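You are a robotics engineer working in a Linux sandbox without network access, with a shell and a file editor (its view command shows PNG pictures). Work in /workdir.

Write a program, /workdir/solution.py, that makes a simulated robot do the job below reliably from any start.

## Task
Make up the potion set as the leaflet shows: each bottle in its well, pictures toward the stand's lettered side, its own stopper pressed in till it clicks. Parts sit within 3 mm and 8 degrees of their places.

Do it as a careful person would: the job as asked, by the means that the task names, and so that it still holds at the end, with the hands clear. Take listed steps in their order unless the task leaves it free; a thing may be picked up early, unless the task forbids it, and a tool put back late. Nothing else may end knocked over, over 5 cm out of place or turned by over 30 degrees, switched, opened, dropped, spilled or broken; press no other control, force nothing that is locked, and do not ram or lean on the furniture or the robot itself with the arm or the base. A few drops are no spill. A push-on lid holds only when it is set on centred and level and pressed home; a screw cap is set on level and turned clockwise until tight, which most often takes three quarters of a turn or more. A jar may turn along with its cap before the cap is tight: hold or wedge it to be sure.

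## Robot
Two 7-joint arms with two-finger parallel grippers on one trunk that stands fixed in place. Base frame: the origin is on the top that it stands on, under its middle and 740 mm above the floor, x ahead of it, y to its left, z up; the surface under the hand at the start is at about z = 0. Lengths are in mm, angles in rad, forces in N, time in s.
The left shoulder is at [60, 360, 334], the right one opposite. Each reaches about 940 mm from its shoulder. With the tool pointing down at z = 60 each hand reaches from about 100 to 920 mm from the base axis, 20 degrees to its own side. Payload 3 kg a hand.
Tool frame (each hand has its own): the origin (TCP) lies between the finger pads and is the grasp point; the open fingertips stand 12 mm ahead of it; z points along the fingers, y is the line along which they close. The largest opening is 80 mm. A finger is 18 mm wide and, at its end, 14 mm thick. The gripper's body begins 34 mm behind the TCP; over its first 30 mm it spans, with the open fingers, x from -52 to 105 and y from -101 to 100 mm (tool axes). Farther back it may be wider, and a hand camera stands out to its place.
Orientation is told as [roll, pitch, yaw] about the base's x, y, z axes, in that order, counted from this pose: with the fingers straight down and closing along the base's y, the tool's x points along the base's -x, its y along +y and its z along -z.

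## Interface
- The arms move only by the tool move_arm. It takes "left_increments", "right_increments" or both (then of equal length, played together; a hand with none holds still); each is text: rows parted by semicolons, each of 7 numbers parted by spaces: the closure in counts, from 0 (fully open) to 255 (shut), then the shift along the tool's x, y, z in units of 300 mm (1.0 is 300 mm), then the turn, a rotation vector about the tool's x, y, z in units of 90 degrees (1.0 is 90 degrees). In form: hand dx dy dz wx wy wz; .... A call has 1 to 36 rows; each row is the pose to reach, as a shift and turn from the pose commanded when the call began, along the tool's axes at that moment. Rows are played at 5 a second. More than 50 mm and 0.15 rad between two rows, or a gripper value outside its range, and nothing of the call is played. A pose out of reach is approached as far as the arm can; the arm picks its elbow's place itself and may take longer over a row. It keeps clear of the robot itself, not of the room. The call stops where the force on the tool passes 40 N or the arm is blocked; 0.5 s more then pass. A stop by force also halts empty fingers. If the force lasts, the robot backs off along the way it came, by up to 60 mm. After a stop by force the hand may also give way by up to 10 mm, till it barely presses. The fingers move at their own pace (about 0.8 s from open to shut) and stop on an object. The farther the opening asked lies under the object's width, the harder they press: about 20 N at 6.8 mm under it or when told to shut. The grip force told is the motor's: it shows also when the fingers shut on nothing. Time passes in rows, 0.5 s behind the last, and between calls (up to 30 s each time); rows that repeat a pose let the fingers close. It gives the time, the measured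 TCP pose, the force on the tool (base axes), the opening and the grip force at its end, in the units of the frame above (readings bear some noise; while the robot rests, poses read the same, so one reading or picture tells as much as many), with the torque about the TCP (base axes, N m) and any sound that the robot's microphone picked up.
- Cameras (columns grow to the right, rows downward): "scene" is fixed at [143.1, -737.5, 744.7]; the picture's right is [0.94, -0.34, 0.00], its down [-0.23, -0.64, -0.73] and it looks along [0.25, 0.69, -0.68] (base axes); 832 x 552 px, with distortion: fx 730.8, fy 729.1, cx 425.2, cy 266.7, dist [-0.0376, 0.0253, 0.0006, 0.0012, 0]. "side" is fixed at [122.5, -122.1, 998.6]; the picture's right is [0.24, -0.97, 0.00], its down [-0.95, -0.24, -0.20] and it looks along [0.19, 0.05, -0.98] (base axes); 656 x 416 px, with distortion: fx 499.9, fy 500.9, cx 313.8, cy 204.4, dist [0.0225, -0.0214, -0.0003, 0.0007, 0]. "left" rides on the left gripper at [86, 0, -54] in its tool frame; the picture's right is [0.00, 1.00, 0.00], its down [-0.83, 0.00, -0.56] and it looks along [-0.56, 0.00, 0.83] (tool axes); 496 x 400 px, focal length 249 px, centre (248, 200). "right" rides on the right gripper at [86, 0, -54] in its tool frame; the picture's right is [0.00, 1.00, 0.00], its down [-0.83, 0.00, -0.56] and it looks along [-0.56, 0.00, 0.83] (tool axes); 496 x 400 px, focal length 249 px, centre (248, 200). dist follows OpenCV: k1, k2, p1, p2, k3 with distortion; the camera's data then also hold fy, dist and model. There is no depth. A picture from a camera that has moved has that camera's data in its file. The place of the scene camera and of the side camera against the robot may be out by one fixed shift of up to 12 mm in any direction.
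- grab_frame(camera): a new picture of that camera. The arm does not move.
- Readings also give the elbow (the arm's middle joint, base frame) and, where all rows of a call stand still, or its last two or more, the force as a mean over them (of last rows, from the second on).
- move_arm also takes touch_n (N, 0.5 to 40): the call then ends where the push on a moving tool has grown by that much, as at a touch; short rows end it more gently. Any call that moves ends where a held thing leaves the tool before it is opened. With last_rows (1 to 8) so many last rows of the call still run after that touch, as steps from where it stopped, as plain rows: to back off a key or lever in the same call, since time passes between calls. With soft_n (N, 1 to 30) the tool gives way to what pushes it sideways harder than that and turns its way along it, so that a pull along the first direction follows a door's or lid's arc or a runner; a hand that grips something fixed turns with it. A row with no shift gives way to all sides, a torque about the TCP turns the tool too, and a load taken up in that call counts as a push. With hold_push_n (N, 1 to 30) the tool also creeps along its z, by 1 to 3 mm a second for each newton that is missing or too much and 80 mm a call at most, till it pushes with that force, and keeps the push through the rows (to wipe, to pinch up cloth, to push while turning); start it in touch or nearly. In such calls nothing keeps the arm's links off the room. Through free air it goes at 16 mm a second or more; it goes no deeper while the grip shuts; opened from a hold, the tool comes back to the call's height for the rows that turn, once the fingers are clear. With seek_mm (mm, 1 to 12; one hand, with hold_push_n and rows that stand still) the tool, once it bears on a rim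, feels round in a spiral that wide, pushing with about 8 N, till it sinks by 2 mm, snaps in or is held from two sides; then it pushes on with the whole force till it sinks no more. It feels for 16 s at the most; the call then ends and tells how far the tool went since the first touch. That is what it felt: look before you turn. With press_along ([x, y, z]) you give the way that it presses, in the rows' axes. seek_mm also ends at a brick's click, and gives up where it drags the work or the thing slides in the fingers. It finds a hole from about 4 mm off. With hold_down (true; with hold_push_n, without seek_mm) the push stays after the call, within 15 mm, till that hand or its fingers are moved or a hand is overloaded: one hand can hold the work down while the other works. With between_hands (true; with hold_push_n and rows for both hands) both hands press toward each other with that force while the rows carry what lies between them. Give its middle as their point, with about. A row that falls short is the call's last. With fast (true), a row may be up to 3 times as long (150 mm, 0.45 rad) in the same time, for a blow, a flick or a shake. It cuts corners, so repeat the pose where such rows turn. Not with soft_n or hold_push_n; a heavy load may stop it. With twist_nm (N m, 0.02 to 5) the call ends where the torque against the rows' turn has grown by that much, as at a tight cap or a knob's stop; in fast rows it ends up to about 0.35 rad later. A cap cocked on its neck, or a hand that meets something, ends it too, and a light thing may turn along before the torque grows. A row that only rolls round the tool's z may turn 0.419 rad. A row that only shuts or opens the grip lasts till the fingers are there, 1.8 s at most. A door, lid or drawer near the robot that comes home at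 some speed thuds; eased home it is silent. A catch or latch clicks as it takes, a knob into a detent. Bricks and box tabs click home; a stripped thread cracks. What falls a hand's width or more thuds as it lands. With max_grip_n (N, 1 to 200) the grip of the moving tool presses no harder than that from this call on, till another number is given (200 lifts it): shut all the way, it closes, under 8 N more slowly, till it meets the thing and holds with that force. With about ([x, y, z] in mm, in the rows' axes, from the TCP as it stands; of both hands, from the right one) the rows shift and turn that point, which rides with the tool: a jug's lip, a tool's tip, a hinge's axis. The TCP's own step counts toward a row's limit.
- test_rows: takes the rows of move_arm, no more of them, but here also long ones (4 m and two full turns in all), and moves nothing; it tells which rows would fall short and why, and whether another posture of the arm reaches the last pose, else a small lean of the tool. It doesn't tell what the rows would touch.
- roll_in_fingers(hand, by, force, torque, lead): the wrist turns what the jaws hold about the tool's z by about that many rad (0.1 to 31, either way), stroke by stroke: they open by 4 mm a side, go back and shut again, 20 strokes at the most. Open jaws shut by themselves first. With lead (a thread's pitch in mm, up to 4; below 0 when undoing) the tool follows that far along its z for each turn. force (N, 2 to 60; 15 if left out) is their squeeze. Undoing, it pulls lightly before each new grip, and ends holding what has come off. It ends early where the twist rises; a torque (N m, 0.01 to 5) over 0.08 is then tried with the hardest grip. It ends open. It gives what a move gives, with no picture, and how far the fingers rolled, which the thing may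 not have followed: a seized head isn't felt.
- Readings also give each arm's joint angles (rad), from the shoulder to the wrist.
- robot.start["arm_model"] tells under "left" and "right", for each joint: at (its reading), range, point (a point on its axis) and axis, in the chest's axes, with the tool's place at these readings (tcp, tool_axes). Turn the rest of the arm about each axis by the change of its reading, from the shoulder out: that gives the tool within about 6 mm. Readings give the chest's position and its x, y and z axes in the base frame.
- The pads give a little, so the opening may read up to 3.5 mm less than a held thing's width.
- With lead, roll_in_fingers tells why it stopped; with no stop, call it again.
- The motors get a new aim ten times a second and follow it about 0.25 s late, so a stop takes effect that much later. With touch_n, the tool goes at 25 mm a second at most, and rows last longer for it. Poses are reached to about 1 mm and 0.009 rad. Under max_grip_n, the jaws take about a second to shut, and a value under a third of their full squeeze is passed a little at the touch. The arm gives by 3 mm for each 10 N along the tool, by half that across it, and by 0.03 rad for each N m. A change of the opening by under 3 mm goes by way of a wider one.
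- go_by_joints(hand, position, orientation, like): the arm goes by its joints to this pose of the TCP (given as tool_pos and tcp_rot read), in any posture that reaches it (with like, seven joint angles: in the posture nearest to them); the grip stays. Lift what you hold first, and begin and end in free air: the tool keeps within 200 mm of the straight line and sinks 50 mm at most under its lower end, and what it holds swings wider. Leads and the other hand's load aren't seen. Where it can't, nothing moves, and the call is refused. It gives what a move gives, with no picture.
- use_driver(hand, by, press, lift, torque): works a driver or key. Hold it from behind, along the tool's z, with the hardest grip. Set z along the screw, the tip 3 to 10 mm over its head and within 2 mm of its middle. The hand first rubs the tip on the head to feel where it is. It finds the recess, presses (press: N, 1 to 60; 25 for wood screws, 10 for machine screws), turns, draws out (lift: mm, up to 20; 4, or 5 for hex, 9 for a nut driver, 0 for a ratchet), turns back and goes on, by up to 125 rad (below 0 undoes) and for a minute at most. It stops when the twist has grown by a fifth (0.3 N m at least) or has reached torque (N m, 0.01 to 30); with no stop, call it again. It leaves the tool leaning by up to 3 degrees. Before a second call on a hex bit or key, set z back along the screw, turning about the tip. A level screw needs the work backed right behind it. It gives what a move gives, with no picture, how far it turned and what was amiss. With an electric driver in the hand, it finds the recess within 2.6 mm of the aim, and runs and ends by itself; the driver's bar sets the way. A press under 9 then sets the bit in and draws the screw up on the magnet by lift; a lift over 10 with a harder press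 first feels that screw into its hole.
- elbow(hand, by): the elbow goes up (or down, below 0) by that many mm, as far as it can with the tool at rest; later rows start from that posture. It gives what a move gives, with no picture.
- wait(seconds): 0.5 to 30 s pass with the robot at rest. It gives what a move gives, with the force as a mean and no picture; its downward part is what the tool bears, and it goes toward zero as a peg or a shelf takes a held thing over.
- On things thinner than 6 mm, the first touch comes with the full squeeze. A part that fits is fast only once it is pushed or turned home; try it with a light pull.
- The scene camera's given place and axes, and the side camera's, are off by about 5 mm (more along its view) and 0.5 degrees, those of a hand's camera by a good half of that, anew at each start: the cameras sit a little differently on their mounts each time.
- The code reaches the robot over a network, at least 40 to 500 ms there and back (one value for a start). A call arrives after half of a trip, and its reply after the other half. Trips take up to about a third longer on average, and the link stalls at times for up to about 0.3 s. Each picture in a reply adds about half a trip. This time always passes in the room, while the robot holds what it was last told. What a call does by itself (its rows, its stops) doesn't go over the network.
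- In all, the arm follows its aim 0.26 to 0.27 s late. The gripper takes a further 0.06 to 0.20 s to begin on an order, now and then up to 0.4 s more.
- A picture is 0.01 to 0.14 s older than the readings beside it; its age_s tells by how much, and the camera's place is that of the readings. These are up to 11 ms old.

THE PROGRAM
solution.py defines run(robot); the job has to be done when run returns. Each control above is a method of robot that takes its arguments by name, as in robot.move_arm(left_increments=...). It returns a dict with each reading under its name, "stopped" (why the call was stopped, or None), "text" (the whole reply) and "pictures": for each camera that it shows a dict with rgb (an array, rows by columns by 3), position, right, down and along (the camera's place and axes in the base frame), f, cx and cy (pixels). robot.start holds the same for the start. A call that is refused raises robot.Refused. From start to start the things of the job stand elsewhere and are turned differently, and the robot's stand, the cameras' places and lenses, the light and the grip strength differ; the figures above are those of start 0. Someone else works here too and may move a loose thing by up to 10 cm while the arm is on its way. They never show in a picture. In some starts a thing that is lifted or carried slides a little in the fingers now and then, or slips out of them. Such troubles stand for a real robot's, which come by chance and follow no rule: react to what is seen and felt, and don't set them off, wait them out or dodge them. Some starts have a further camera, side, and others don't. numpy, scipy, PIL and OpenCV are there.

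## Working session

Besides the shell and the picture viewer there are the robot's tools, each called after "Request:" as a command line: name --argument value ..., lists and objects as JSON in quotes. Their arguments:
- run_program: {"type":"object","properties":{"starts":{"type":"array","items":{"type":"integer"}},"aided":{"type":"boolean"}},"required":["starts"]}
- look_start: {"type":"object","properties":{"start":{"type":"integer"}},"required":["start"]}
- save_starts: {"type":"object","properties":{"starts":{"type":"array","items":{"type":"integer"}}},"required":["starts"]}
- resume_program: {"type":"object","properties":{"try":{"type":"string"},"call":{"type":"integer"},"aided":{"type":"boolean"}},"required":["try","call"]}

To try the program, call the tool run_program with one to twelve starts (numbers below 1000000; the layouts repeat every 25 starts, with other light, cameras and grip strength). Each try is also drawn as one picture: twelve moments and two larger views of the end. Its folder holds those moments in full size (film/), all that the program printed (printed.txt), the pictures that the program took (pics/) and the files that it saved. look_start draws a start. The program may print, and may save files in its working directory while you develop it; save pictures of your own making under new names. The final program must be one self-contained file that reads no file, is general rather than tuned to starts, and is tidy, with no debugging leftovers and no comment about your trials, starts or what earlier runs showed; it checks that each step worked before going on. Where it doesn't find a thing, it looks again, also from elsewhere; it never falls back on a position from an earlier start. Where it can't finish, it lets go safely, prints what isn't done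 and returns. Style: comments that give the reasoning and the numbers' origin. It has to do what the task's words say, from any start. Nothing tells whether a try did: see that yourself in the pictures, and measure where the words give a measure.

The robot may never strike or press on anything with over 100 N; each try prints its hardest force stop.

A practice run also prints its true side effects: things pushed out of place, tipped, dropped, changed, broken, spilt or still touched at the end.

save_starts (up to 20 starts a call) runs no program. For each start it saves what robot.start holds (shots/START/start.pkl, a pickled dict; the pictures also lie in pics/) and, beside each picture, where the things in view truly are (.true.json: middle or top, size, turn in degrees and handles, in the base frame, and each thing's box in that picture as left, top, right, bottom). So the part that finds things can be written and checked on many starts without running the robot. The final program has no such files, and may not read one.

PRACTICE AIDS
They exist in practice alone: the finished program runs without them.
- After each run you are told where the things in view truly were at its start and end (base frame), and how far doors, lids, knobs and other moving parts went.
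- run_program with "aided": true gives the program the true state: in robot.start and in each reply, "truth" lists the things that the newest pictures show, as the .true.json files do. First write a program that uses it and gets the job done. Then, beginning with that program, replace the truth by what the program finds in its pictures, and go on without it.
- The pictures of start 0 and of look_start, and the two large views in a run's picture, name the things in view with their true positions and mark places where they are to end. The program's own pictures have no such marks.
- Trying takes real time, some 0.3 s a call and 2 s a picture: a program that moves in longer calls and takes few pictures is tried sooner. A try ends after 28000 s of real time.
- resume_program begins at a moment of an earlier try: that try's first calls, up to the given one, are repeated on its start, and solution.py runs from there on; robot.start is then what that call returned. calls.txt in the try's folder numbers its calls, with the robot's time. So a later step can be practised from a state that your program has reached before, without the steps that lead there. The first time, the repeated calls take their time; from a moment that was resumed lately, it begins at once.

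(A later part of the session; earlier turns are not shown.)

```bash
cd /workdir && cat src/a_shapes.py src/b_view.py
```

```text
"""Make up the potion set: four bottles into their wells, then a stopper into each.

Everything is measured with the two hand cameras, whose poses the robot gives to
0.1 mm.  Lengths are in mm, angles in rad, forces in N; a pose is a 4 x 4 matrix.
"""
import re
from contextlib import suppress
from copy import copy
from dataclasses import dataclass, field, replace
from functools import lru_cache
from itertools import combinations, product
from operator import itemgetter

import cv2
import numpy as np
from scipy import ndimage
from scipy.optimize import least_squares
from scipy.spatial import cKDTree
from scipy.spatial.transform import Rotation

TURN = 2 * np.pi
UP = np.array([0.0, 0.0, 1.0])
rad = np.radians
score_of = itemgetter(0)  # for pairs of a score and what it is for


# ------------------------------------------------------------------ geometry

def frame(axes=np.eye(3), origin=(0, 0, 0)):
    pose = np.eye(4)
    pose[:3, :3], pose[:3, 3] = axes, origin
    return pose


def shift(x, y, z):
    return frame(origin=(x, y, z))


def spin(axis, angle):
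    return frame(Rotation.from_euler(axis, angle).as_matrix())


def nudge(six):
    """The pose of a shift (first three numbers) and a rotation vector (last three)."""
    return frame(Rotation.from_rotvec(six[3:]).as_matrix(), six[:3])


def turn_between(a, b):
    """Rotation vector from pose a to pose b, in a's axes."""
    return Rotation.from_matrix(a[:3, :3].T @ b[:3, :3]).as_rotvec()


def inverse(pose):
    return frame(pose[:3, :3].T, -pose[:3, :3].T @ pose[:3, 3])


def apply(pose, points):
    return np.asarray(points, float) @ pose[:3, :3].T + pose[:3, 3]


def apply_each(poses, points):
    return points @ poses[:, :3, :3].transpose(0, 2, 1) + poses[:, None, :3, 3]


def length(vectors):
    return np.linalg.norm(vectors, axis=-1)


def unit(vectors):
    return vectors / np.maximum(length(vectors), 1e-9)[..., None]


def wrap(angle):
    return (angle + np.pi) % TURN - np.pi


def heading(vector):
    return np.arctan2(vector[1], vector[0])


def tilt_of(pose):
    return np.arccos(np.clip(pose[2, 2], -1, 1))


def lattice(*ranges):
    """All points of a grid, given as one array of values for each coordinate."""
    return np.stack(np.meshgrid(*ranges, indexing='ij'), -1).reshape(-1, len(ranges))


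# -------------------------------------------------------------------- shapes
# The sizes of the set's parts, as measured in close pictures and between the jaws.
# A part's frame has its origin under the middle of its foot; a bottle's picture
# and the stand's letters both face -y, so a seated bottle has the stand's axes.

def polygon(corners, rx=1.0, ry=None, first=0.0):
    angles = first + np.arange(corners) * TURN / corners
    return np.c_[rx * np.cos(angles), (ry or rx) * np.sin(angles)]


CIRCLE = polygon(24)


@dataclass(eq=False)
class Piece:
    """A convex piece: a cross-section, scaled at a few heights."""
    colour: str
    section: np.ndarray
    profile: list

    def __post_init__(self):
        self.corners = np.vstack([self.ring(z) for z, _ in self.profile])

    def ring(self, z):
        scale = np.interp(z, *zip(*self.profile))
        return np.c_[self.section * scale, np.full(len(self.section), z)]


@dataclass(eq=False)
class Kind:
    name: str
    colour: str
    pieces: list
    mark: float        # height of the middle of the coloured body or head
    flats: tuple = ()  # directions in which a bottle has faces for the pads
    rests: tuple = ()  # tilts at which it can lie on the table

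    def __post_init__(self):
        self.corners = np.vstack([piece.corners for piece in self.pieces])
        self.height = self.corners[:, 2].max()
        self.is_bottle = self.height > 60
        self.turns = bool(self.flats) or self.colour == 'cyan'  # whether its outline shows a turn about its axis
        self.skin = np.vstack([piece.ring(z)[::max(1, len(piece.section) // 12)] for piece in self.pieces
                               for z in np.r_[piece.profile[0][0]:piece.profile[-1][0]:7, piece.profile[-1][0]]])


def bottle(name, colour, section, flats):
    return Kind(name + ' bottle', colour,
                [Piece(colour, section, [(0, 0.88), (1.9, 1), (47.5, 1), (51, 0.94), (54.5, 0.8)]),
                 Piece(colour, CIRCLE, [(54, 8.9), (67, 8.9)]),
                 Piece(colour, CIRCLE, [(67, 10.25), (70.1, 10.25)])],
                25, tuple(rad(flats)), (rad(90),))


def stopper(name, colour, head, mark, rests):
    return Kind(name + ' stopper', colour,
                [Piece('cork', CIRCLE, [(0, 4.5), (2, 6.3), (9, 6.3)]),
                 Piece('cork', CIRCLE, [(9.4, 10.2), (17.3, 10.2), (18.3, 9.2)])] + head,
                mark, rests=tuple(rad(rests)))


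# In the order of the leaflet's steps, which is also that of the wells.
BOTTLES = [bottle('six-sided', 'orange', polygon(6, 18.5), range(30, 360, 60)),
           bottle('round', 'green', polygon(32, 16), ()),
           bottle('oval', 'red', polygon(32, 19, 12.5), (90, 270)),
           bottle('square', 'purple', polygon(4, 15 * 2 ** 0.5, first=TURN / 8), range(0, 360, 90))]
STOPPERS = [
    stopper('crystal', 'cyan', [Piece('cyan', polygon(6), [(18.3, 7.5), (36, 10.3), (49.3, 0.3)])], 31, (94,)),
    stopper('toadstool', 'red',
            [Piece('white', CIRCLE, [(18.3, 5.5), (27.9, 4.5)]),
             Piece('red', CIRCLE, [(27.9, 12.9), (30.8, 13), (36, 9.2), (38.3, 5.5), (39.5, 1)])], 30, (82, 135)),
    stopper('eyeball', 'white',
            [Piece('white', CIRCLE, [(28.4 - 11.5 * np.cos(a), 11.5 * np.sin(a)) for a in np.linspace(0.5, 2.5, 10)]),
             Piece('green', CIRCLE, [(37.7, 6), (39.4, 3.3), (40, 1)])], 28.4, (88,)),
    stopper('pumpkin', 'orange',
            [Piece('orange', CIRCLE, [(18.3, 9), (19, 11.2), (22, 12.1), (26, 12.4), (30, 12.3), (33.5, 10.5), (35, 4)]),
             Piece('stem', polygon(8), [(35, 1.8), (42, 1.8)])], 26, (80, 134))]
KINDS = BOTTLES + STOPPERS
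PARTNER = dict(zip(STOPPERS, BOTTLES))  # the bottle that the leaflet shows under each stopper

STAND_TOP, WELL_DEPTH, PLUG_LENGTH = 20.0, 16.0, 9.0
STAND_OUTLINE = np.array([(-114, -22), (-70, -33), (114, -24), (114, 24), (-70, 33), (-114, 22)], float)
WELLS = [shift(x, 0, 4) for x in (-84, -28, 28, 84)]  # a seated bottle in the stand's frame
SEAT = shift(0, 0, 61)                                # a seated stopper in its bottle's frame


def sunk(kind):
    """What shows of a seated part: a bottle stands 16 mm deep in its well, and a stopper's plug is hidden."""
    body = kind.pieces[0]
    shown = [replace(body, profile=[(STAND_TOP - 4.5, 1)] + body.profile[2:])] if kind.is_bottle else []
    return replace(kind, pieces=shown + kind.pieces[1:])


SUNK = {kind: sunk(kind) for kind in KINDS}

# The post between the arms has a flat bracket, here in slices, which reaches out over the table.
BRACKET = [lattice([x, x + 24], [-26, 26], [88, 106]) for x in range(-120, 72, 24)]


# ------------------------------------------------------------------ pictures

# The hand camera in the tool frame, as its pictures' data give it.
HAND_CAMERA = frame(np.array([[0, -0.8268, -0.5625], [1, 0, 0], [0, -0.5625, 0.8268]]), (86.3, 0, -53.8))

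# Hue (degrees), its spread and the least saturation of each material, once the
# table is balanced to grey.  Gloss and shade change the saturation, hardly the hue.
HUES = {'orange': (22, 8, 0.52), 'red': (0, 12, 0.38), 'green': (108, 28, 0.3), 'purple': (268, 28, 0.2),
        'cyan': (175, 22, 0.29), 'cork': (31, 8, 0.46), 'stem': (70, 45, 0.4), 'gold': (38, 12, 0.25),
        'wood': (35, 9, 0.26), 'blue': (195, 18, 0.12)}


def ramp(value, zero, one):
    return np.clip((value - zero) / (one - zero), 0, 1)


def hue_step(a, b):
    return (b - a + 180) % 360 - 180


@dataclass
class Camera:
    """What is learnt about one hand camera: how it sits on its mount, and its colour cast."""
    mount: np.ndarray = field(default_factory=lambda: np.zeros(6))
    grey: np.ndarray = field(default_factory=lambda: np.full(3, 170.0))
    calibrated: bool = False


class View:
    """One picture of a hand camera."""

    def __init__(self, camera, picture, opening):
        self.camera = camera
        self.raw = np.asarray(picture['rgb'])
        self.focal = picture['f']
        self.centre = np.array([picture['cx'], picture['cy']]) - 0.5  # as an array index
        axes = Rotation.from_matrix(np.array([picture['right'], picture['down'], picture['along']]).T)
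        self.given = frame(axes.as_matrix(), picture['position'])
        self.tool = self.given @ inverse(HAND_CAMERA)
        self.layers = {}
        self.clear = np.ones(self.raw.shape[:2], np.uint8)
        self.clear[:2] = self.clear[-14:] = self.clear[:, :2] = self.clear[:, -2:] = 0
        for side in (-1, 1):
            finger = [(x * half, side * (opening / 2 + y), z) for x in (-1, 1)
                      for half, thick, z in ((9, 14, 12), (9, 15, -6), (11, 27, -22), (11, 27, -45))
                      for y in (0, thick)]
            self.paint(self.clear, apply(self.tool, finger), 0, 3 if camera.calibrated else 9)
        for corners in BRACKET:
            self.paint(self.clear, corners, 0, 3)

    @property
    def pose(self):
        return self.given @ nudge(self.camera.mount)

    def depth(self, points):
        pose = self.pose
        return (points - pose[:3, 3]) @ pose[:3, 2]

    def project(self, points):
        local = apply(inverse(self.pose), points)
        return local[..., :2] / np.maximum(local[..., 2:], 1) * self.focal + self.centre

    def rays(self, pixels):
        local = np.c_[(pixels - self.centre) / self.focal, np.ones(len(pixels))]
        return unit(local) @ self.pose[:3, :3].T

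    def paint(self, image, points, value, grow=0):
        """Fill the convex outline of these points, grown by so many pixels."""
        if self.depth(points).min() > 5:
            hull = cv2.convexHull(np.round(self.project(points).clip(-2000, 2000) * 8).astype(np.int32))
            cv2.fillConvexPoly(image, hull, value, shift=3)
            if grow:
                cv2.polylines(image, [hull], True, value, 2 * grow, shift=3)

    def free(self, hiders=()):
        """The pixels that neither the fingers nor these convex bodies hide."""
        mask = self.clear.copy()
        for corners in hiders:
            self.paint(mask, corners, 0, 2)
        return mask

    def layer(self, name):
        """The balanced picture ('rgb', 'light'), or how well each pixel fits a material (0 to 1)."""
        if name not in self.layers:
            self.layers[name] = self.work_out(name).astype(np.float32)
        return self.layers[name]

    def work_out(self, name):
        if name == 'rgb':
            return cv2.GaussianBlur(self.raw / self.camera.grey, (0, 0), 0.6)
        rgb = self.layer('rgb')
        if name == 'light':
            return rgb.mean(2)
        if name == 'hue':
            return cv2.cvtColor(rgb, cv2.COLOR_RGB2HSV)[..., 0]
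        if name == 'saturation':
            return np.ptp(rgb, axis=2) / (rgb.max(2) + 0.03)
        saturation = self.layer('saturation')
        if name in ('white', 'pale'):  # white that burns out in the picture has no colour cast to take off
            saturation = np.minimum(saturation, np.where(self.raw.max(2) > 225, np.ptp(self.raw, axis=2) / 255, 1))
        if name == 'white':  # no colour, and lighter than what lies round it
            light = self.layer('light')
            around = cv2.medianBlur(np.uint8(np.clip(light * 150, 0, 255)), 41) / 150
            return ramp(saturation, 0.2, 0.12) * ramp(light / (around + 0.02), 1.0, 1.15)
        if name == 'pale':
            return ramp(saturation, 0.2, 0.12) * ramp(self.layer('light'), 0.25, 0.4)
        if name == 'line':  # thin, golden and lighter than both its sides
            light = self.layer('light')
            ridge = cv2.morphologyEx(light, cv2.MORPH_TOPHAT, np.ones((7, 7), np.uint8)) / (light + 0.15)
            return cv2.dilate(ramp(ridge, 0.05, 0.3) * self.layer('gold'), np.ones((3, 3), np.uint8))
        hue, spread, least = HUES[name.split()[-1]]
        least *= 0.6 if name.startswith('tint') else 1
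        off = np.abs(hue_step(hue, self.layer('hue')))
        return ramp(off, 1.35 * spread, 0.85 * spread) * ramp(saturation, 0.8 * least, 1.2 * least)


def sample(image, pixels):
    """The image's values at these places (any shape), and 0 outside it."""
    flat = pixels.reshape(-1, 2).clip(-9, 9999).astype(np.float32)
    rows = np.resize(flat, (len(flat) // 1000 + 1, 1000, 2)) if len(flat) else np.zeros((1, 1, 2), np.float32)
    values = cv2.remap(image.astype(np.float32, copy=False), rows, None, cv2.INTER_LINEAR)
    return values.reshape((-1,) + image.shape[2:])[:len(flat)].reshape(pixels.shape[:-1] + image.shape[2:])


def vote(views, name, points, masks=None):
    """For each point, the mean fit to a material over the views that show its place, and their number."""
    total, seen = np.zeros(len(points)), np.zeros(len(points))
    for view, mask in zip(views, masks or [view.clear for view in views]):
        pixels = view.project(points)
        shown = sample(mask, pixels) > 0.5
        total += shown * sample(view.layer(name), pixels)
        seen += shown
    return total / np.maximum(seen, 1), seen


def balance(camera, views):
    """Take the bare table between the two arms, where it is lit, as this camera's grey."""
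    table = lattice(np.arange(50, 155, 3), np.arange(-230, 230, 3), [0])
    colours = np.vstack([sample(view.raw, view.project(table))[sample(view.clear, view.project(table)) > 0.5]
                         for view in views])
    camera.grey = np.median(colours[colours.sum(1) >= np.median(colours.sum(1))], 0)
    for view in views:
        view.layers.clear()


def peak(scores):
    """Where each row has its greatest value, between the samples, and that value."""
    index = 1 + scores[:, 1:-1].argmax(1)
    before, top, after = (scores[np.arange(len(scores)), index + k] for k in (-1, 0, 1))
    return index + np.clip(0.5 * (after - before) / np.maximum(2 * top - before - after, 1e-6), -0.5, 0.5), top


# ----------------------------------------------------------------- the stand

def well_rims():
    """Points on the middle of the gold line round each well, and a step of 1 mm across the line."""
    points, across = [], []
    for well, kind in zip(WELLS, BOTTLES):
        section = kind.pieces[0].section
        for a, b in zip(section, np.roll(section, -1, 0)):
            out = unit(np.array([b[1] - a[1], a[0] - b[0]]))
            for share in np.linspace(0.12, 0.88, int(length(b - a) / 3)) if length(b - a) > 9 else [0.5]:
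                # The line is 2.1 mm wide and begins 0.8 mm outside the bottle.
                points.append([*(a + share * (b - a) + 1.9 * out + well[:2, 3]), STAND_TOP])
                across.append([*out, 0])
    return np.array(points), np.array(across)


RIM_POINTS, RIM_ACROSS = well_rims()
STAND_CORNERS = np.vstack([np.c_[STAND_OUTLINE, np.full(6, z)] for z in (0, STAND_TOP)])


def find_rims(view, mask, stand, reach):
    """Look for the gold lines within reach (mm) of where they should be.

    Gives the number of points that could be seen, and for those found their
    index, their place in the picture and the picture's direction across the line.
    """
    points, across = apply(stand, RIM_POINTS), RIM_ACROSS @ stand[:3, :3].T
    pixels = view.project(points)
    along = unit(view.project(points + 0.1 * np.cross(across, UP)) - pixels)
    normal = np.c_[along[:, 1], -along[:, 0]]
    scale = np.abs(((view.project(points + across) - pixels) * normal).sum(1))
    index = np.flatnonzero((sample(mask, pixels) > 0.9) & (scale > 0.45) & (view.depth(points) > 30))
    pixels, normal, scale = pixels[index, None], normal[index, None], scale[index, None, None]
    steps = np.linspace(-1, 1, 41)[:, None] * np.maximum(reach * scale, 1.5)
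    places = pixels + steps * normal
    light = view.layer('light')

    def lightness(offset):
        return sample(light, places + offset * normal)

    # Gold has black on both sides; the light is level where both its edges have been passed equally far.
    middle, half = lightness(0), 1.07 * scale
    sides = np.maximum(lightness(-half - 1.7), lightness(half + 1.7))
    ridge = (lightness(-half / 2) + middle + lightness(half / 2)) / 3 - sides
    at, height = peak(ridge / (middle + 0.15) * ramp(sample(view.layer('gold'), places), -0.3, 0.5))
    found = pixels[:, 0] + (at[:, None] / 20 - 1) * steps[:, -1] * normal[:, 0]
    for _ in range(2):
        inner, outer = (sample(light, found + k * np.maximum(half[:, 0], 1) * normal[:, 0]) for k in (-1, 1))
        top = sample(light, found)
        low = [sample(light, found + k * (half[:, 0] + 2) * normal[:, 0]) for k in (-1, 1)]
        share = [(edge - foot) / np.maximum(top - foot, 0.02) for edge, foot in zip((inner, outer), low)]
        found += np.clip(share[1] - share[0], -0.5, 0.5)[:, None] * normal[:, 0]
    good = height > 0.12
    return len(index), index[good], found[good], normal[good, 0]


def fit_stand(views, stand, reaches=(5, 3, 1.5), hiders=(), calibrate=None):
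    """Fit the stand's place to its gold lines; gives its pose and how many points agree and could be seen.

    With calibrate, that camera's seat on its mount is fitted too: seen from
    several sides, the lines only stay put if the seat is right.
    """
    masks = [view.free(hiders) for view in views]
    agree = visible = 0
    for reach in reaches:
        sightings = [find_rims(view, mask, stand, reach) for view, mask in zip(views, masks)]
        visible = sum(s[0] for s in sightings)
        if sum(len(s[1]) for s in sightings) < 5:
            return stand, 0, visible

        def moved(x, start=stand):
            return start @ shift(x[0], x[1], 0) @ spin('z', x[2])

        def misses(x, sightings=sightings):
            if calibrate:
                calibrate.mount = x[3:].copy()
            gaps = [((view.project(apply(moved(x), RIM_POINTS[index])) - found) * normal).sum(1)
                    for view, (_, index, found, normal) in zip(views, sightings)]
            return np.concatenate(gaps + [x / sizes[:len(x)]])

        # A change by these sizes counts like one pixel, so what the lines leave open stays as it was.
        sizes = np.array([2, 2, 0.01, 10, 10, 10, 0.02, 0.02, 0.02])
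        x = np.r_[0, 0, 0, calibrate.mount] if calibrate else np.zeros(3)
        x = least_squares(misses, x, loss='soft_l1', f_scale=0.3, x_scale=sizes[:len(x)], max_nfev=25).x
        gaps = misses(x)[:-len(x)]
        agree = np.sum(np.abs(gaps) < (0.7 if all(view.camera.calibrated for view in views) else 1.8))
        stand = moved(x)
    return stand, agree, visible


def find_stand(views):
    """Search the whole table for the pattern of the four gold lines.  Gives a pose or None."""
    step = 2.5
    xs, ys = np.arange(40, 620, step), np.arange(-560, 360, step)
    plan = vote(views, 'line', lattice(xs, ys, [STAND_TOP]))[0].reshape(len(xs), len(ys)).astype(np.float32)
    guesses = []
    for yaw in np.arange(0, TURN, rad(3)):
        pattern = np.zeros((101, 101), np.float32)
        for offset, weight in ((0, 1), (-7, -0.5), (7, -0.5)):
            cells = np.round(apply(spin('z', yaw), RIM_POINTS + offset * RIM_ACROSS) / step).astype(int) + 50
            np.add.at(pattern, (cells[:, 0], cells[:, 1]), weight)
        score = cv2.filter2D(plan, -1, cv2.GaussianBlur(pattern, (0, 0), 0.7))
        i, j = np.unravel_index(score.argmax(), score.shape)
        guesses.append((score[i, j], xs[i], ys[j], yaw))
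    # The pattern is nearly the same end for end, so both ways round are tried.
    fits = [fit_stand(views, shift(x, y, 0) @ spin('z', yaw + flip), (7, 4, 3))
            for _, x, y, yaw in sorted(guesses)[-3:] for flip in (0, np.pi)]
    stand, agree, visible = max(fits, key=lambda fit: fit[1])
    return stand if agree > max(60, 0.35 * visible) else None
```

```bash
cd /workdir && cat src/c_parts.py src/d_room.py
```

```text
# ----------------------------------------------------------------- the parts

def layered(view, kind, pose):
    """The part's pieces from front to back, each with the corners of its outline."""
    eye = apply(inverse(pose), view.pose[:3, 3])[2]
    for piece in sorted(kind.pieces, key=lambda p: max(p.profile[0][0] - eye, eye - p.profile[-1][0])):
        pixels = view.project(apply(pose, piece.corners))
        hull = cv2.convexHull(pixels.astype(np.float32), returnPoints=False)[:, 0]
        yield piece, piece.corners[hull], pixels[hull]


def outline(view, kind, pose):
    """Points of the part on the edges that this view shows, their outward direction and their colour."""
    shapes = []
    for piece, corners, pixels in layered(view, kind, pose):
        sides = np.roll(pixels, -1, 0) - pixels
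        shapes.append((piece, corners, pixels, length(sides), unit(np.c_[sides[:, 1], -sides[:, 0]])))
    points, normals, colours = [], [], []
    for i, (piece, corners, pixels, sides, outward) in enumerate(shapes):
        ends = np.r_[0, np.cumsum(sides)]
        marks = np.arange(1, ends[-1], max(2, ends[-1] / 150))
        side = np.searchsorted(ends, marks) - 1
        share = ((marks - ends[side]) / sides[side])[:, None]
        on_edge = corners[side] * (1 - share) + np.roll(corners, -1, 0)[side] * share
        places = view.project(apply(pose, on_edge))
        keep = np.ones(len(marks), bool)
        for j, (other, _, others, _, out) in enumerate(shapes):
            if j < i or (j > i and other.colour == piece.colour):
                keep &= ((places[:, None] - others) * out).sum(2).max(1) > 1.5
        points.append(on_edge[keep])
        normals.append(outward[side[keep]])
        colours += [piece.colour] * keep.sum()
    return np.vstack(points), np.vstack(normals), np.array(colours)


def find_edges(view, mask, kind, pose, reach):
    """Look for the part's edges within reach (mm) of its outline.

    An edge is a step in the picture where the piece's own colour ends.  Gives
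    points of the part, the edges' places and directions, and a weight from 0 to 1.
    """
    points, normals, colours = outline(view, kind, pose)
    pixels = view.project(apply(pose, points))
    span = max(2.0, reach * view.focal / max(view.depth(apply(pose, points)).mean(), 30))
    shown = np.all([sample(mask, pixels + k * normals) > 0.9 for k in (-2, 0, 2)], 0)
    points, normals, colours, pixels = points[shown], normals[shown], colours[shown], pixels[shown]
    steps = np.arange(-np.ceil(span) - 3, np.ceil(span) + 3.1, 0.5)
    places = pixels[:, None] + steps[:, None] * normals[:, None]
    rgb = sample(view.layer('rgb'), places)
    own = np.zeros(places.shape[:2])
    for colour in set(colours):
        own[colours == colour] = sample(view.layer(colour), places[colours == colour])
    inside = np.max([own[:, k:k - 12] for k in (0, 2, 4)], 0)
    outside = (own[:, 10:-2] + own[:, 12:]) / 2
    step = length(rgb[:, 8:-4] - rgb[:, 4:-8]) / (length(rgb[:, 6:-6]) + 0.3) ** 0.5
    prior = np.exp(-0.3 * (steps[6:-6] / span) ** 2) * sample(mask, places[:, 6:-6])
    # White has no hue to tell it from the table, so there the step itself counts for more.
    agreement = np.clip(inside - 0.7 * outside, 0, 1) + np.where(colours == 'white', 0.5, 0.1)[:, None]
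    at, _ = peak(step * agreement * prior)
    rows, near = np.arange(len(at)), np.round(at).astype(int)
    weight = ramp(step[rows, near], 0.02, 0.12) * np.clip(agreement[rows, near], 0, 1)
    # The colour only chooses the step.  Its place is where the light, which is
    # about the square of a pixel's value, changes fastest: blur leaves that in place.
    change = length(rgb[:, 8:-4] ** 2 - rgb[:, 4:-8] ** 2)
    at, _ = peak(change * (np.abs(np.arange(step.shape[1]) - near[:, None]) <= 3))
    return points, pixels + (steps[6] + at / 2)[:, None] * normals, normals, weight


def fit_part(views, kind, prior, slack, about=None, reaches=(5, 2.5, 1, 1), hiders=(), held=False):
    """Fit a part's pose to its edges; gives the pose and the share of its outline that agrees.

    slack tells how far the pose may stray from the prior along and round the
    axes of `about` (the part's own, if none).  A held part is given in the tool frame.
    """
    about = prior if about is None else about
    slack = np.array(slack, float)
    masks = [view.free(in_front(view, hiders, (view.tool @ prior if held else prior)[:3, 3])) for view in views]
    x, support = np.zeros(6), 0.0

    def posed(x, view=None):
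        pose = about @ nudge(x * slack) @ inverse(about) @ prior
        return view.tool @ pose if held and view else pose

    for reach in reaches:
        edges = [(view, *find_edges(view, mask, kind, posed(x, view), reach)) for view, mask in zip(views, masks)
                 if view.depth(apply(posed(x, view), kind.corners)).min() > 12]
        weight = np.concatenate([np.zeros(0)] + [edge[4] for edge in edges])
        if weight.sum() < 6:
            return posed(x), 0.0

        def misses(x, edges=edges):
            return np.concatenate([((view.project(apply(posed(x, view), points)) - found) * normals).sum(1)
                                   for view, points, found, normals, _ in edges])

        gaps = misses(x)
        slopes = np.array([(misses(x + 0.01 * e) - gaps) / 0.01 for e in np.eye(6)]).T
        change = np.zeros(6)
        for tolerance in np.geomspace(max(reach, 1), max(reach / 4, 0.5), 6):
            # Neighbouring edge points err alike, so each counts as if it were good to 1.5 pixels only.
            w = weight / (1 + ((gaps + slopes @ change) / tolerance) ** 2) ** 1.5 / 1.5 ** 2
            change = -np.linalg.solve(slopes.T * w @ slopes + np.eye(6), slopes.T * w @ gaps + x)
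        x = x + change
        support = np.mean(np.minimum(2 * weight, 1) * (np.abs(gaps + slopes @ change) < 1))
    return posed(x), support


def in_front(view, bodies, point):
    """Those convex bodies that lie nearer to the camera than the point."""
    eye = view.pose[:3, 3]
    return [body for body in bodies if length(body.mean(0)[:2] - eye[:2]) < length(point[:2] - eye[:2]) + 5]


def bodies_of(kind, pose):
    return [apply(pose, piece.corners) for piece in kind.pieces]


def likeness(views, masks, kind, pose):
    """How well the part, put there, explains the colours: they should fill its outline and end at it."""
    tally = {piece.colour: np.zeros(2) for piece in kind.pieces}
    spill = weight = 0.0
    for view, mask in zip(views, masks):
        corners = apply(pose, kind.corners)
        if view.depth(corners).min() < 30:
            continue
        pixels = view.project(corners)
        low = np.maximum(pixels.min(0).astype(int) - 6, 0)
        high = np.minimum(pixels.max(0).astype(int) + 8, mask.shape[::-1])
        if np.any(high - low < 8):
            continue
        window = np.s_[low[1]:high[1], low[0]:high[0]]
        drawn = np.zeros(mask[window].shape, np.uint8)
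        pieces = list(layered(view, kind, pose))[::-1]
        for number, (_, _, hull) in enumerate(pieces, 1):
            cv2.fillConvexPoly(drawn, np.round((hull - low) * 8).astype(np.int32), number, shift=3)
        shown = mask[window] > 0
        inside = (drawn > 0) & shown
        border = (cv2.dilate(drawn, np.ones((11, 11), np.uint8)) > 0) & (drawn == 0) & shown
        if inside.sum() > 20 and border.any():
            share = inside.sum() / np.count_nonzero(drawn)
            for number, (piece, _, _) in enumerate(pieces, 1):
                fits = view.layer(piece.colour)[window][(drawn == number) & shown]
                tally[piece.colour] += share / inside.sum() * np.array([fits.sum(), fits.size])
            spill += share * view.layer(kind.colour)[window][border].mean()
            weight += share
    if weight == 0:
        return 0.0
    # Each colour has to be there: a small piece such as the iris counts for more than its area.
    filled, area = np.array([row for row in tally.values() if row[1] > 0]).T
    filled = np.exp(np.average(np.log(filled / area + 0.05), weights=area ** 0.5)) - 0.05
    return (filled * weight - 1.3 * spill) / (weight + 0.2)


def resting(kind, tilt, yaw, roll, place):
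    """The pose of the part at rest on the table, with its coloured middle over this place."""
    pose = spin('z', yaw) @ spin('y', tilt) @ spin('z', roll)
    middle = apply(pose, [0, 0, kind.mark])
    return shift(place[0] - middle[0], place[1] - middle[1], -apply(pose, kind.corners)[:, 2].min()) @ pose


def refit(views, kind, pose, hiders=(), reaches=(5, 2.5, 1, 1)):
    """Fit a part that rests somewhere.

    It can slide and turn.  A fallen one may also be propped up or rolled over, but one picture can't tell that.
    """
    if tilt_of(pose) < 1e-3:
        slack = (8, 8, 1e-3, 1e-6, 1e-6, 0.3 if kind.turns else 1e-6)
        return fit_part(views, kind, pose, slack, None, reaches, hiders)
    middle = apply(pose, [0, 0, kind.mark])
    if len(views) > 1:
        ahead, slack = pose[:3, 2], (6, 6, 1, 0.1 if kind.flats else 1e-6, 0.04, 0.2)
    else:
        # From less than 30 degrees above, an error of 1 mm in the part's height would pass for 2 mm or more of distance.
        ahead = unit(middle - views[0].pose[:3, 3])
        slack = (6, 6, 1e-3, 1e-6, 1e-6, 0.2) if ahead[2] < -0.5 else (1e-3, 6, 1, 1e-6, 1e-6, 0.2)
    return fit_part(views, kind, pose, slack, shift(*middle) @ spin('z', heading(ahead)), reaches, hiders)


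def climb(views, masks, kind, pose, freedoms):
    """Shift and turn a rough guess, in ever smaller steps, for as long as its likeness grows.

    freedoms are among along, across, up, roll, pitch and yaw (0 to 5).
    """
    best = likeness(views, masks, kind, pose)
    for step in kind.height * np.array([0.2, 0.1, 0.05]):
        for _ in range(3):
            before = best
            for freedom in freedoms:
                about = frame(origin=apply(pose, [0, 0, kind.mark])) @ spin('z', heading(pose[:, 2]))
                six = np.eye(6)[freedom] * (step if freedom < 3 else 2 * step / kind.height)
                tries = [about @ nudge(sign * six) @ inverse(about) @ pose for sign in (-1, 1)]
                best, pose = max([(best, pose)] + [(likeness(views, masks, kind, p), p) for p in tries], key=score_of)
            if best == before:
                break
    return pose


def search_part(views, kind, known=(), near=None, within=None, last=None):
    """Look for one part, standing or lying.  Gives its pose and likeness, or None and 0.

    known are the convex bodies of parts already found, whose pixels are spoken for; within
    tells for an array of places whether the part can be there; last is where it was seen before.
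    """
    masks = [view.free(known) for view in views]
    xs, ys = np.arange(-60, 640, 4.0), np.arange(-580, 440, 4.0)
    if near is not None:
        xs, ys = xs[np.abs(xs - near[0]) < 130], ys[np.abs(ys - near[1]) < 130]
    places = lattice(xs, ys)
    guesses = {False: [], True: []}
    for fallen in guesses:
        # The white eyeball is told by its iris or, on its side, by its cork.
        colour, heights = kind.colour, [12] if fallen else [10, 30, 50, 65] if kind.is_bottle else [kind.mark]
        if colour == 'white':
            colour, heights = ('cork', [10]) if fallen else ('green', [38])
        votes = [vote(views, colour, np.c_[places, np.full(len(places), z)], masks) for z in heights]
        plan = np.mean([share * seen / (seen + 0.3) for share, seen in votes], 0)
        plan = (plan if within is None else plan * within(places)).reshape(len(xs), len(ys))
        plan = ndimage.gaussian_filter(plan, 1.0) - ndimage.gaussian_filter(plan, 7.0)
        tops = np.flatnonzero((plan == ndimage.maximum_filter(plan, 7)) & (plan > 0.08))
        for place in places[tops[np.argsort(-plan.flat[tops])[:5]]]:
            if not fallen:
                poses = [resting(kind, 0, yaw, 0, place) for yaw in (rad([0, 45, 90, 135]) if kind.flats else [0])]
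            else:
                ahead = 15 if kind.colour == 'white' else 0
                poses = [resting(kind, tilt, yaw, -kind.flats[0] if kind.flats else 0,
                                 place + ahead * np.array([np.cos(yaw), np.sin(yaw)]))
                         for tilt in kind.rests for yaw in np.arange(12) * TURN / 12]
            scored = sorted(((likeness(views, masks, kind, pose), pose) for pose in poses), key=score_of, reverse=True)
            guesses[fallen] += scored[:3 if fallen else 2]
    standing, lying = ([pose for _, pose in sorted(some, key=score_of, reverse=True)[:4]] for some in guesses.values())
    # The middle of a lying part's colour is ill defined, so those guesses are too rough for its edges.
    poses = standing + [climb(views, masks, kind, pose, (0, 1, 5)) for pose in lying]
    if last is not None and apply(last, kind.corners)[:, 2].min() < 2:
        poses.append(last)
    return best_of(views, masks, kind, [refit(views, kind, pose, known, (9, 6, 3, 2)) for pose in poses])


def best_of(views, masks, kind, fits):
    """Of some fitted poses, each with its support, the one that the colours bear out best, and its score."""
    scored = [(pose, likeness(views, masks, kind, pose) * (0.6 + 0.4 * support)) for pose, support in fits]
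    return max(scored + [(None, 0.0)], key=lambda pair: pair[1])


def search_propped(views, kind, known, near):
    """Look for a part at any height and slant: it may have dropped onto the stand, into a well or against the rack.

    This takes close pictures from several sides.  Gives its pose and likeness, or None and 0.
    """
    masks = [view.free(known) for view in views]
    ranges = [near[0] + np.arange(-110, 111, 5), near[1] + np.arange(-110, 111, 5), np.arange(0, 111, 5)]
    points, guesses = lattice(*ranges), []
    slants = [np.eye(4)] + [spin('z', yaw) @ spin('y', tilt) @ spin('z', -kind.flats[0] if kind.flats else 0)
                            for tilt in rad([30, 60, 90, 120, 150]) for yaw in np.arange(12) * TURN / 12]
    for colour, height in [(kind.colour, kind.mark)] + [('cork', 13)] * (not kind.is_bottle):
        share, seen = vote(views, colour, points, masks)
        space = (share * seen / (seen + 1)).reshape([len(values) for values in ranges])
        space = ndimage.gaussian_filter(space, 1.3) - ndimage.gaussian_filter(space, 5.0)
        tops = np.flatnonzero((space == ndimage.maximum_filter(space, 5)) & (space > 0.08))
        for point in points[tops[np.argsort(-space.flat[tops])[:3]]]:
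            poses = [shift(*point) @ slant @ shift(0, 0, -height) for slant in slants]
            scored = sorted(((likeness(views, masks, kind, pose), pose) for pose in poses), key=score_of, reverse=True)
            guesses += scored[:3]
    fits = []
    for _, start in sorted(guesses, key=score_of, reverse=True)[:4]:
        start = climb(views, masks, kind, start, (0, 1, 2, 4, 5))
        for roll in rad([0, 45, 90, 135] if kind.flats else [0]):
            pose = start @ spin('z', roll)
            pose, support = fit_part(views, kind, pose, (10, 10, 10, 0.3, 0.3, 0.3 if kind.turns else 1e-6),
                                     pose @ shift(0, 0, kind.mark), (10, 7, 4, 2, 1), known)
            if tilt_of(pose) < 0.1:  # then it stands on something level
                foot = apply(pose, [0, 0, kind.mark]) - kind.mark * UP
                pose = shift(*foot) @ spin('z', heading(pose[:, 0]))
            # Nothing sinks into the table, and a bottle does not come to rest on its neck.
            if apply(pose, kind.corners)[:, 2].min() > -2 and not (kind.is_bottle and tilt_of(pose) > rad(130)):
                fits.append((pose, support))
    return best_of(views, masks, kind, fits)


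def search_well(views, kind, known, well):
    """Look for a bottle in its own well, which hides its foot.  Gives its pose and likeness."""
    fit = fit_part(views, SUNK[kind], well, (1, 1, 1e-3, 1e-6, 1e-6, 0.03 if kind.flats else 1e-6), hiders=known)
    return best_of(views, [view.free(known) for view in views], SUNK[kind], [fit])


def label_evidence(views, kind, pose, hiders=()):
    """For each turn of the bottle about its axis that leaves its shape as it is: is the picture on -y then?

    Gives the turns, the evidence (above 0 for, below 0 against) and how well that side was seen.
    The label is cream, 17 mm wide (20 on the oval) and reaches from 21.5 to 44 mm.
    """
    turns = np.array(kind.flats) + TURN / 4 if kind.flats else np.arange(0, TURN, rad(1))
    front = kind.pieces[0].section[kind.pieces[0].section[:, 1] < 1e-6]
    front = front[np.argsort(front[:, 0])]
    edge = 10 if kind.colour == 'red' else 8.5
    label = lattice(np.linspace(2, 2 * edge - 2, 7) - edge, np.linspace(24, 41.5, 6))
    around = lattice(np.linspace(-6, 6, 5), [12, 17, 47])
    if not kind.flats:  # the round one can be turned anyhow, so the label's sides are needed too
        label = np.vstack([label] + 2 * [lattice([-edge + 0.6, edge - 0.6], np.linspace(24, 41.5, 6))])
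        around = np.vstack([around] + [lattice([-edge - k, edge + k], np.linspace(24, 41.5, 6)) for k in (0.6, 1.5, 3)])
    x, z = np.vstack([label, around]).T
    patch = np.c_[x, np.interp(x, *front.T), z]
    poses = np.array([pose @ spin('z', turn) for turn in turns])
    points = apply_each(poses, patch)
    evidence, seen = np.zeros(len(turns)), np.zeros(len(turns))
    for view in views:
        middle = points[:, :len(label)].mean(1)
        depth = view.depth(middle)
        if depth.min() < 30:
            continue
        pixels = view.project(points)
        shown = sample(view.free(in_front(view, hiders, pose[:3, 3])), pixels) > 0.9
        facing = -(unit(view.pose[:3, 3] - middle) * poses[:, :3, 1]).sum(1)
        # Gloss thins the bottle's colour out but keeps its hue, which the label has not.
        own = sample(view.layer('tint ' + kind.colour), pixels)
        if kind.colour == 'orange':
            # Cream is only 10 degrees yellower than orange, so there the hue is compared with the bottle's own.
            hue = hue_step(HUES['orange'][0], sample(view.layer('hue'), pixels))
            bare = (shown & (facing > 0.25)[:, None] & (own > 0.5))[:, len(label):]
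            own = own * ramp(hue - (np.median(hue[:, len(label):][bare]) if bare.any() else 0), 7, 3)
        on, off = ((own * shown)[:, part].sum(1) / np.maximum(shown[:, part].sum(1), 1)
                   for part in (np.s_[:len(label)], np.s_[len(label):]))
        weight = ramp(facing, 0.25, 0.6) * ramp(shown.mean(1), 0.5, 0.9) * ramp(depth, 600, 200) * ramp(off, 0.2, 0.6)
        evidence += weight * (1 - 2 * np.minimum(on / np.maximum(off, 0.05), 1))
        seen += weight
    return turns, evidence, seen


# ---------------------------------------------------- what else is on the table

LEAFLET_SLOPE = rad(63)  # a leaflet leans back on its own foot, and is 265 mm high


def find_leaflets(views):
    """The leaflets, from their print seen in two pictures.  Each is (x at y = 0, dx / dy, least y, greatest y)."""
    sift, matcher, points = cv2.SIFT_create(1500), cv2.BFMatcher(), [np.zeros((0, 3))]
    marks = [sift.detectAndCompute(cv2.cvtColor(view.raw, cv2.COLOR_RGB2GRAY), view.clear) for view in views]
    sights = [(view, *mark) for view, mark in zip(views, marks) if len(mark[0]) > 1]
    for (a, keys_a, codes_a), (b, keys_b, codes_b) in combinations(sights, 2):
        pairs = [m for m, n in matcher.knnMatch(codes_a, codes_b, k=2) if m.distance < 0.8 * n.distance]
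        base = b.pose[:3, 3] - a.pose[:3, 3]
        if not pairs or length(base) < 80:
            continue
        ray_a = a.rays(np.array([keys_a[m.queryIdx].pt for m in pairs]))
        ray_b = b.rays(np.array([keys_b[m.trainIdx].pt for m in pairs]))
        square = np.cross(ray_a, ray_b)
        reach = (np.cross(base, ray_b) * square).sum(1) / np.maximum(length(square) ** 2, 1e-6)
        meet = (np.abs(unit(square) @ base) < 6) & (length(square) > 0.15) & (reach > 0)
        points.append(a.pose[:3, 3] + ray_a[meet] * reach[meet, None])
    points = np.vstack(points)
    points = points[(points[:, 2] > 25) & (points[:, 2] < 280) & (points[:, 0] > 400) & (points[:, 0] < 850)]
    foot, y = points[:, 0] - points[:, 2] / np.tan(LEAFLET_SLOPE), points[:, 1]
    leaflets, taken = [], []
    while len(y) >= 12 and len(leaflets) < 3:
        # A sheet is 420 mm wide: try one about each point, at each likely slant.
        on = max(((np.abs(foot - foot[i] - slant * (y - y[i])) < 6) & (np.abs(y - y[i]) < 220)
                  for i in range(0, len(y), 1 + len(y) // 150) for slant in np.arange(-0.3, 0.31, 0.03)), key=np.sum)
        if on.sum() < 12:
            break
        slant, x = np.polyfit(y[on], foot[on], 1) if np.ptp(y[on]) > 100 else (0, foot[on].min() - 10)
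        low, high = np.percentile(y[on], [2, 98])
        # What was not seen of a sheet may lie to either side, but not in front of another sheet.
        spare = max(30, 420 - (high - low))
        leaflets.append((x, slant, max([low - spare] + [end for end in taken if end < low]),
                         min([high + spare] + [end for end in taken if end > high])))
        taken += [low, high]
        rest = (y < low - 30) | (y > high + 30)
        foot, y = foot[rest], y[rest]
    return leaflets


def leaflet_points(leaflets):
    sheets = [np.zeros((0, 3))]
    for x, slant, low, high in leaflets:
        y, z = lattice(np.arange(low, high + 1, 9), np.arange(0, 270, 9)).T
        sheets.append(np.c_[x + slant * y + z / np.tan(LEAFLET_SLOPE), y, z])
    return np.vstack(sheets)


def before_leaflets(leaflets, places):
    x, y = places[:, 0], places[:, 1]
    return np.all([x > -1e9] + [(y < low) | (y > high) | (x < x0 + slant * y + 5)
                                for x0, slant, low, high in leaflets], 0)


def find_clutter(views, known, leaflets):
    """Points on the things that are not the job's: the wooden rack, and the other kit on its blue mat."""
    masks = [view.free(known) for view in views]
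    xs, ys = np.arange(60, 620, 5.0), np.arange(-480, 560, 5.0)
    places = lattice(xs, ys)

    def level(z):
        return np.c_[places, np.full(len(places), z)]

    def solid(cells, size):
        cells = (cells & before_leaflets(leaflets, places)).reshape(len(xs), len(ys))
        return ndimage.binary_opening(cells, np.ones((size, size)))

    wood, seen = vote(views, 'wood', level(12), masks)
    points = [level(12)[solid((wood > 0.7) & (seen > 1), 3).ravel()]]
    patches, count = ndimage.label(solid(vote(views, 'blue', level(0), masks)[0] > 0.4, 2))
    if count:
        mat = np.zeros(patches.shape, np.uint8)
        blue = patches == 1 + np.bincount(patches[patches > 0] - 1).argmax()
        cv2.fillConvexPoly(mat, cv2.convexHull(cv2.findNonZero(np.uint8(blue))), 1)
        # Something stands where the pictures show no blue.  The white ghost is
        # 96 mm high and 61 mm wide; the rest of that kit stays under 50 mm.
        blue, seen = vote(views, 'blue', level(2), masks)
        taken = solid(ndimage.binary_erosion(mat).ravel() & (seen > 0) & (blue < 0.45), 5)
        inward = ndimage.distance_transform_edt(taken).ravel()
        points += [level(z)[inward > cells] for z, cells in ((10, 0), (28, 1.5), (48, 3))]
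        pale = np.mean([vote(views, 'pale', level(z), masks)[0] for z in (5, 25, 45, 65)], 0) ** 2 * (1 - blue)
        pale = ndimage.gaussian_filter(pale.reshape(taken.shape) * taken, 3.5)
        if pale.max() > 0.15:
            points += [np.c_[CIRCLE * radius + places[pale.argmax()], np.full(len(CIRCLE), z)] for z, radius in
                       ((10, 34), (25, 33), (40, 32), (55, 30), (70, 28), (82, 23), (92, 15), (100, 6))]
    return np.vstack(points)
```

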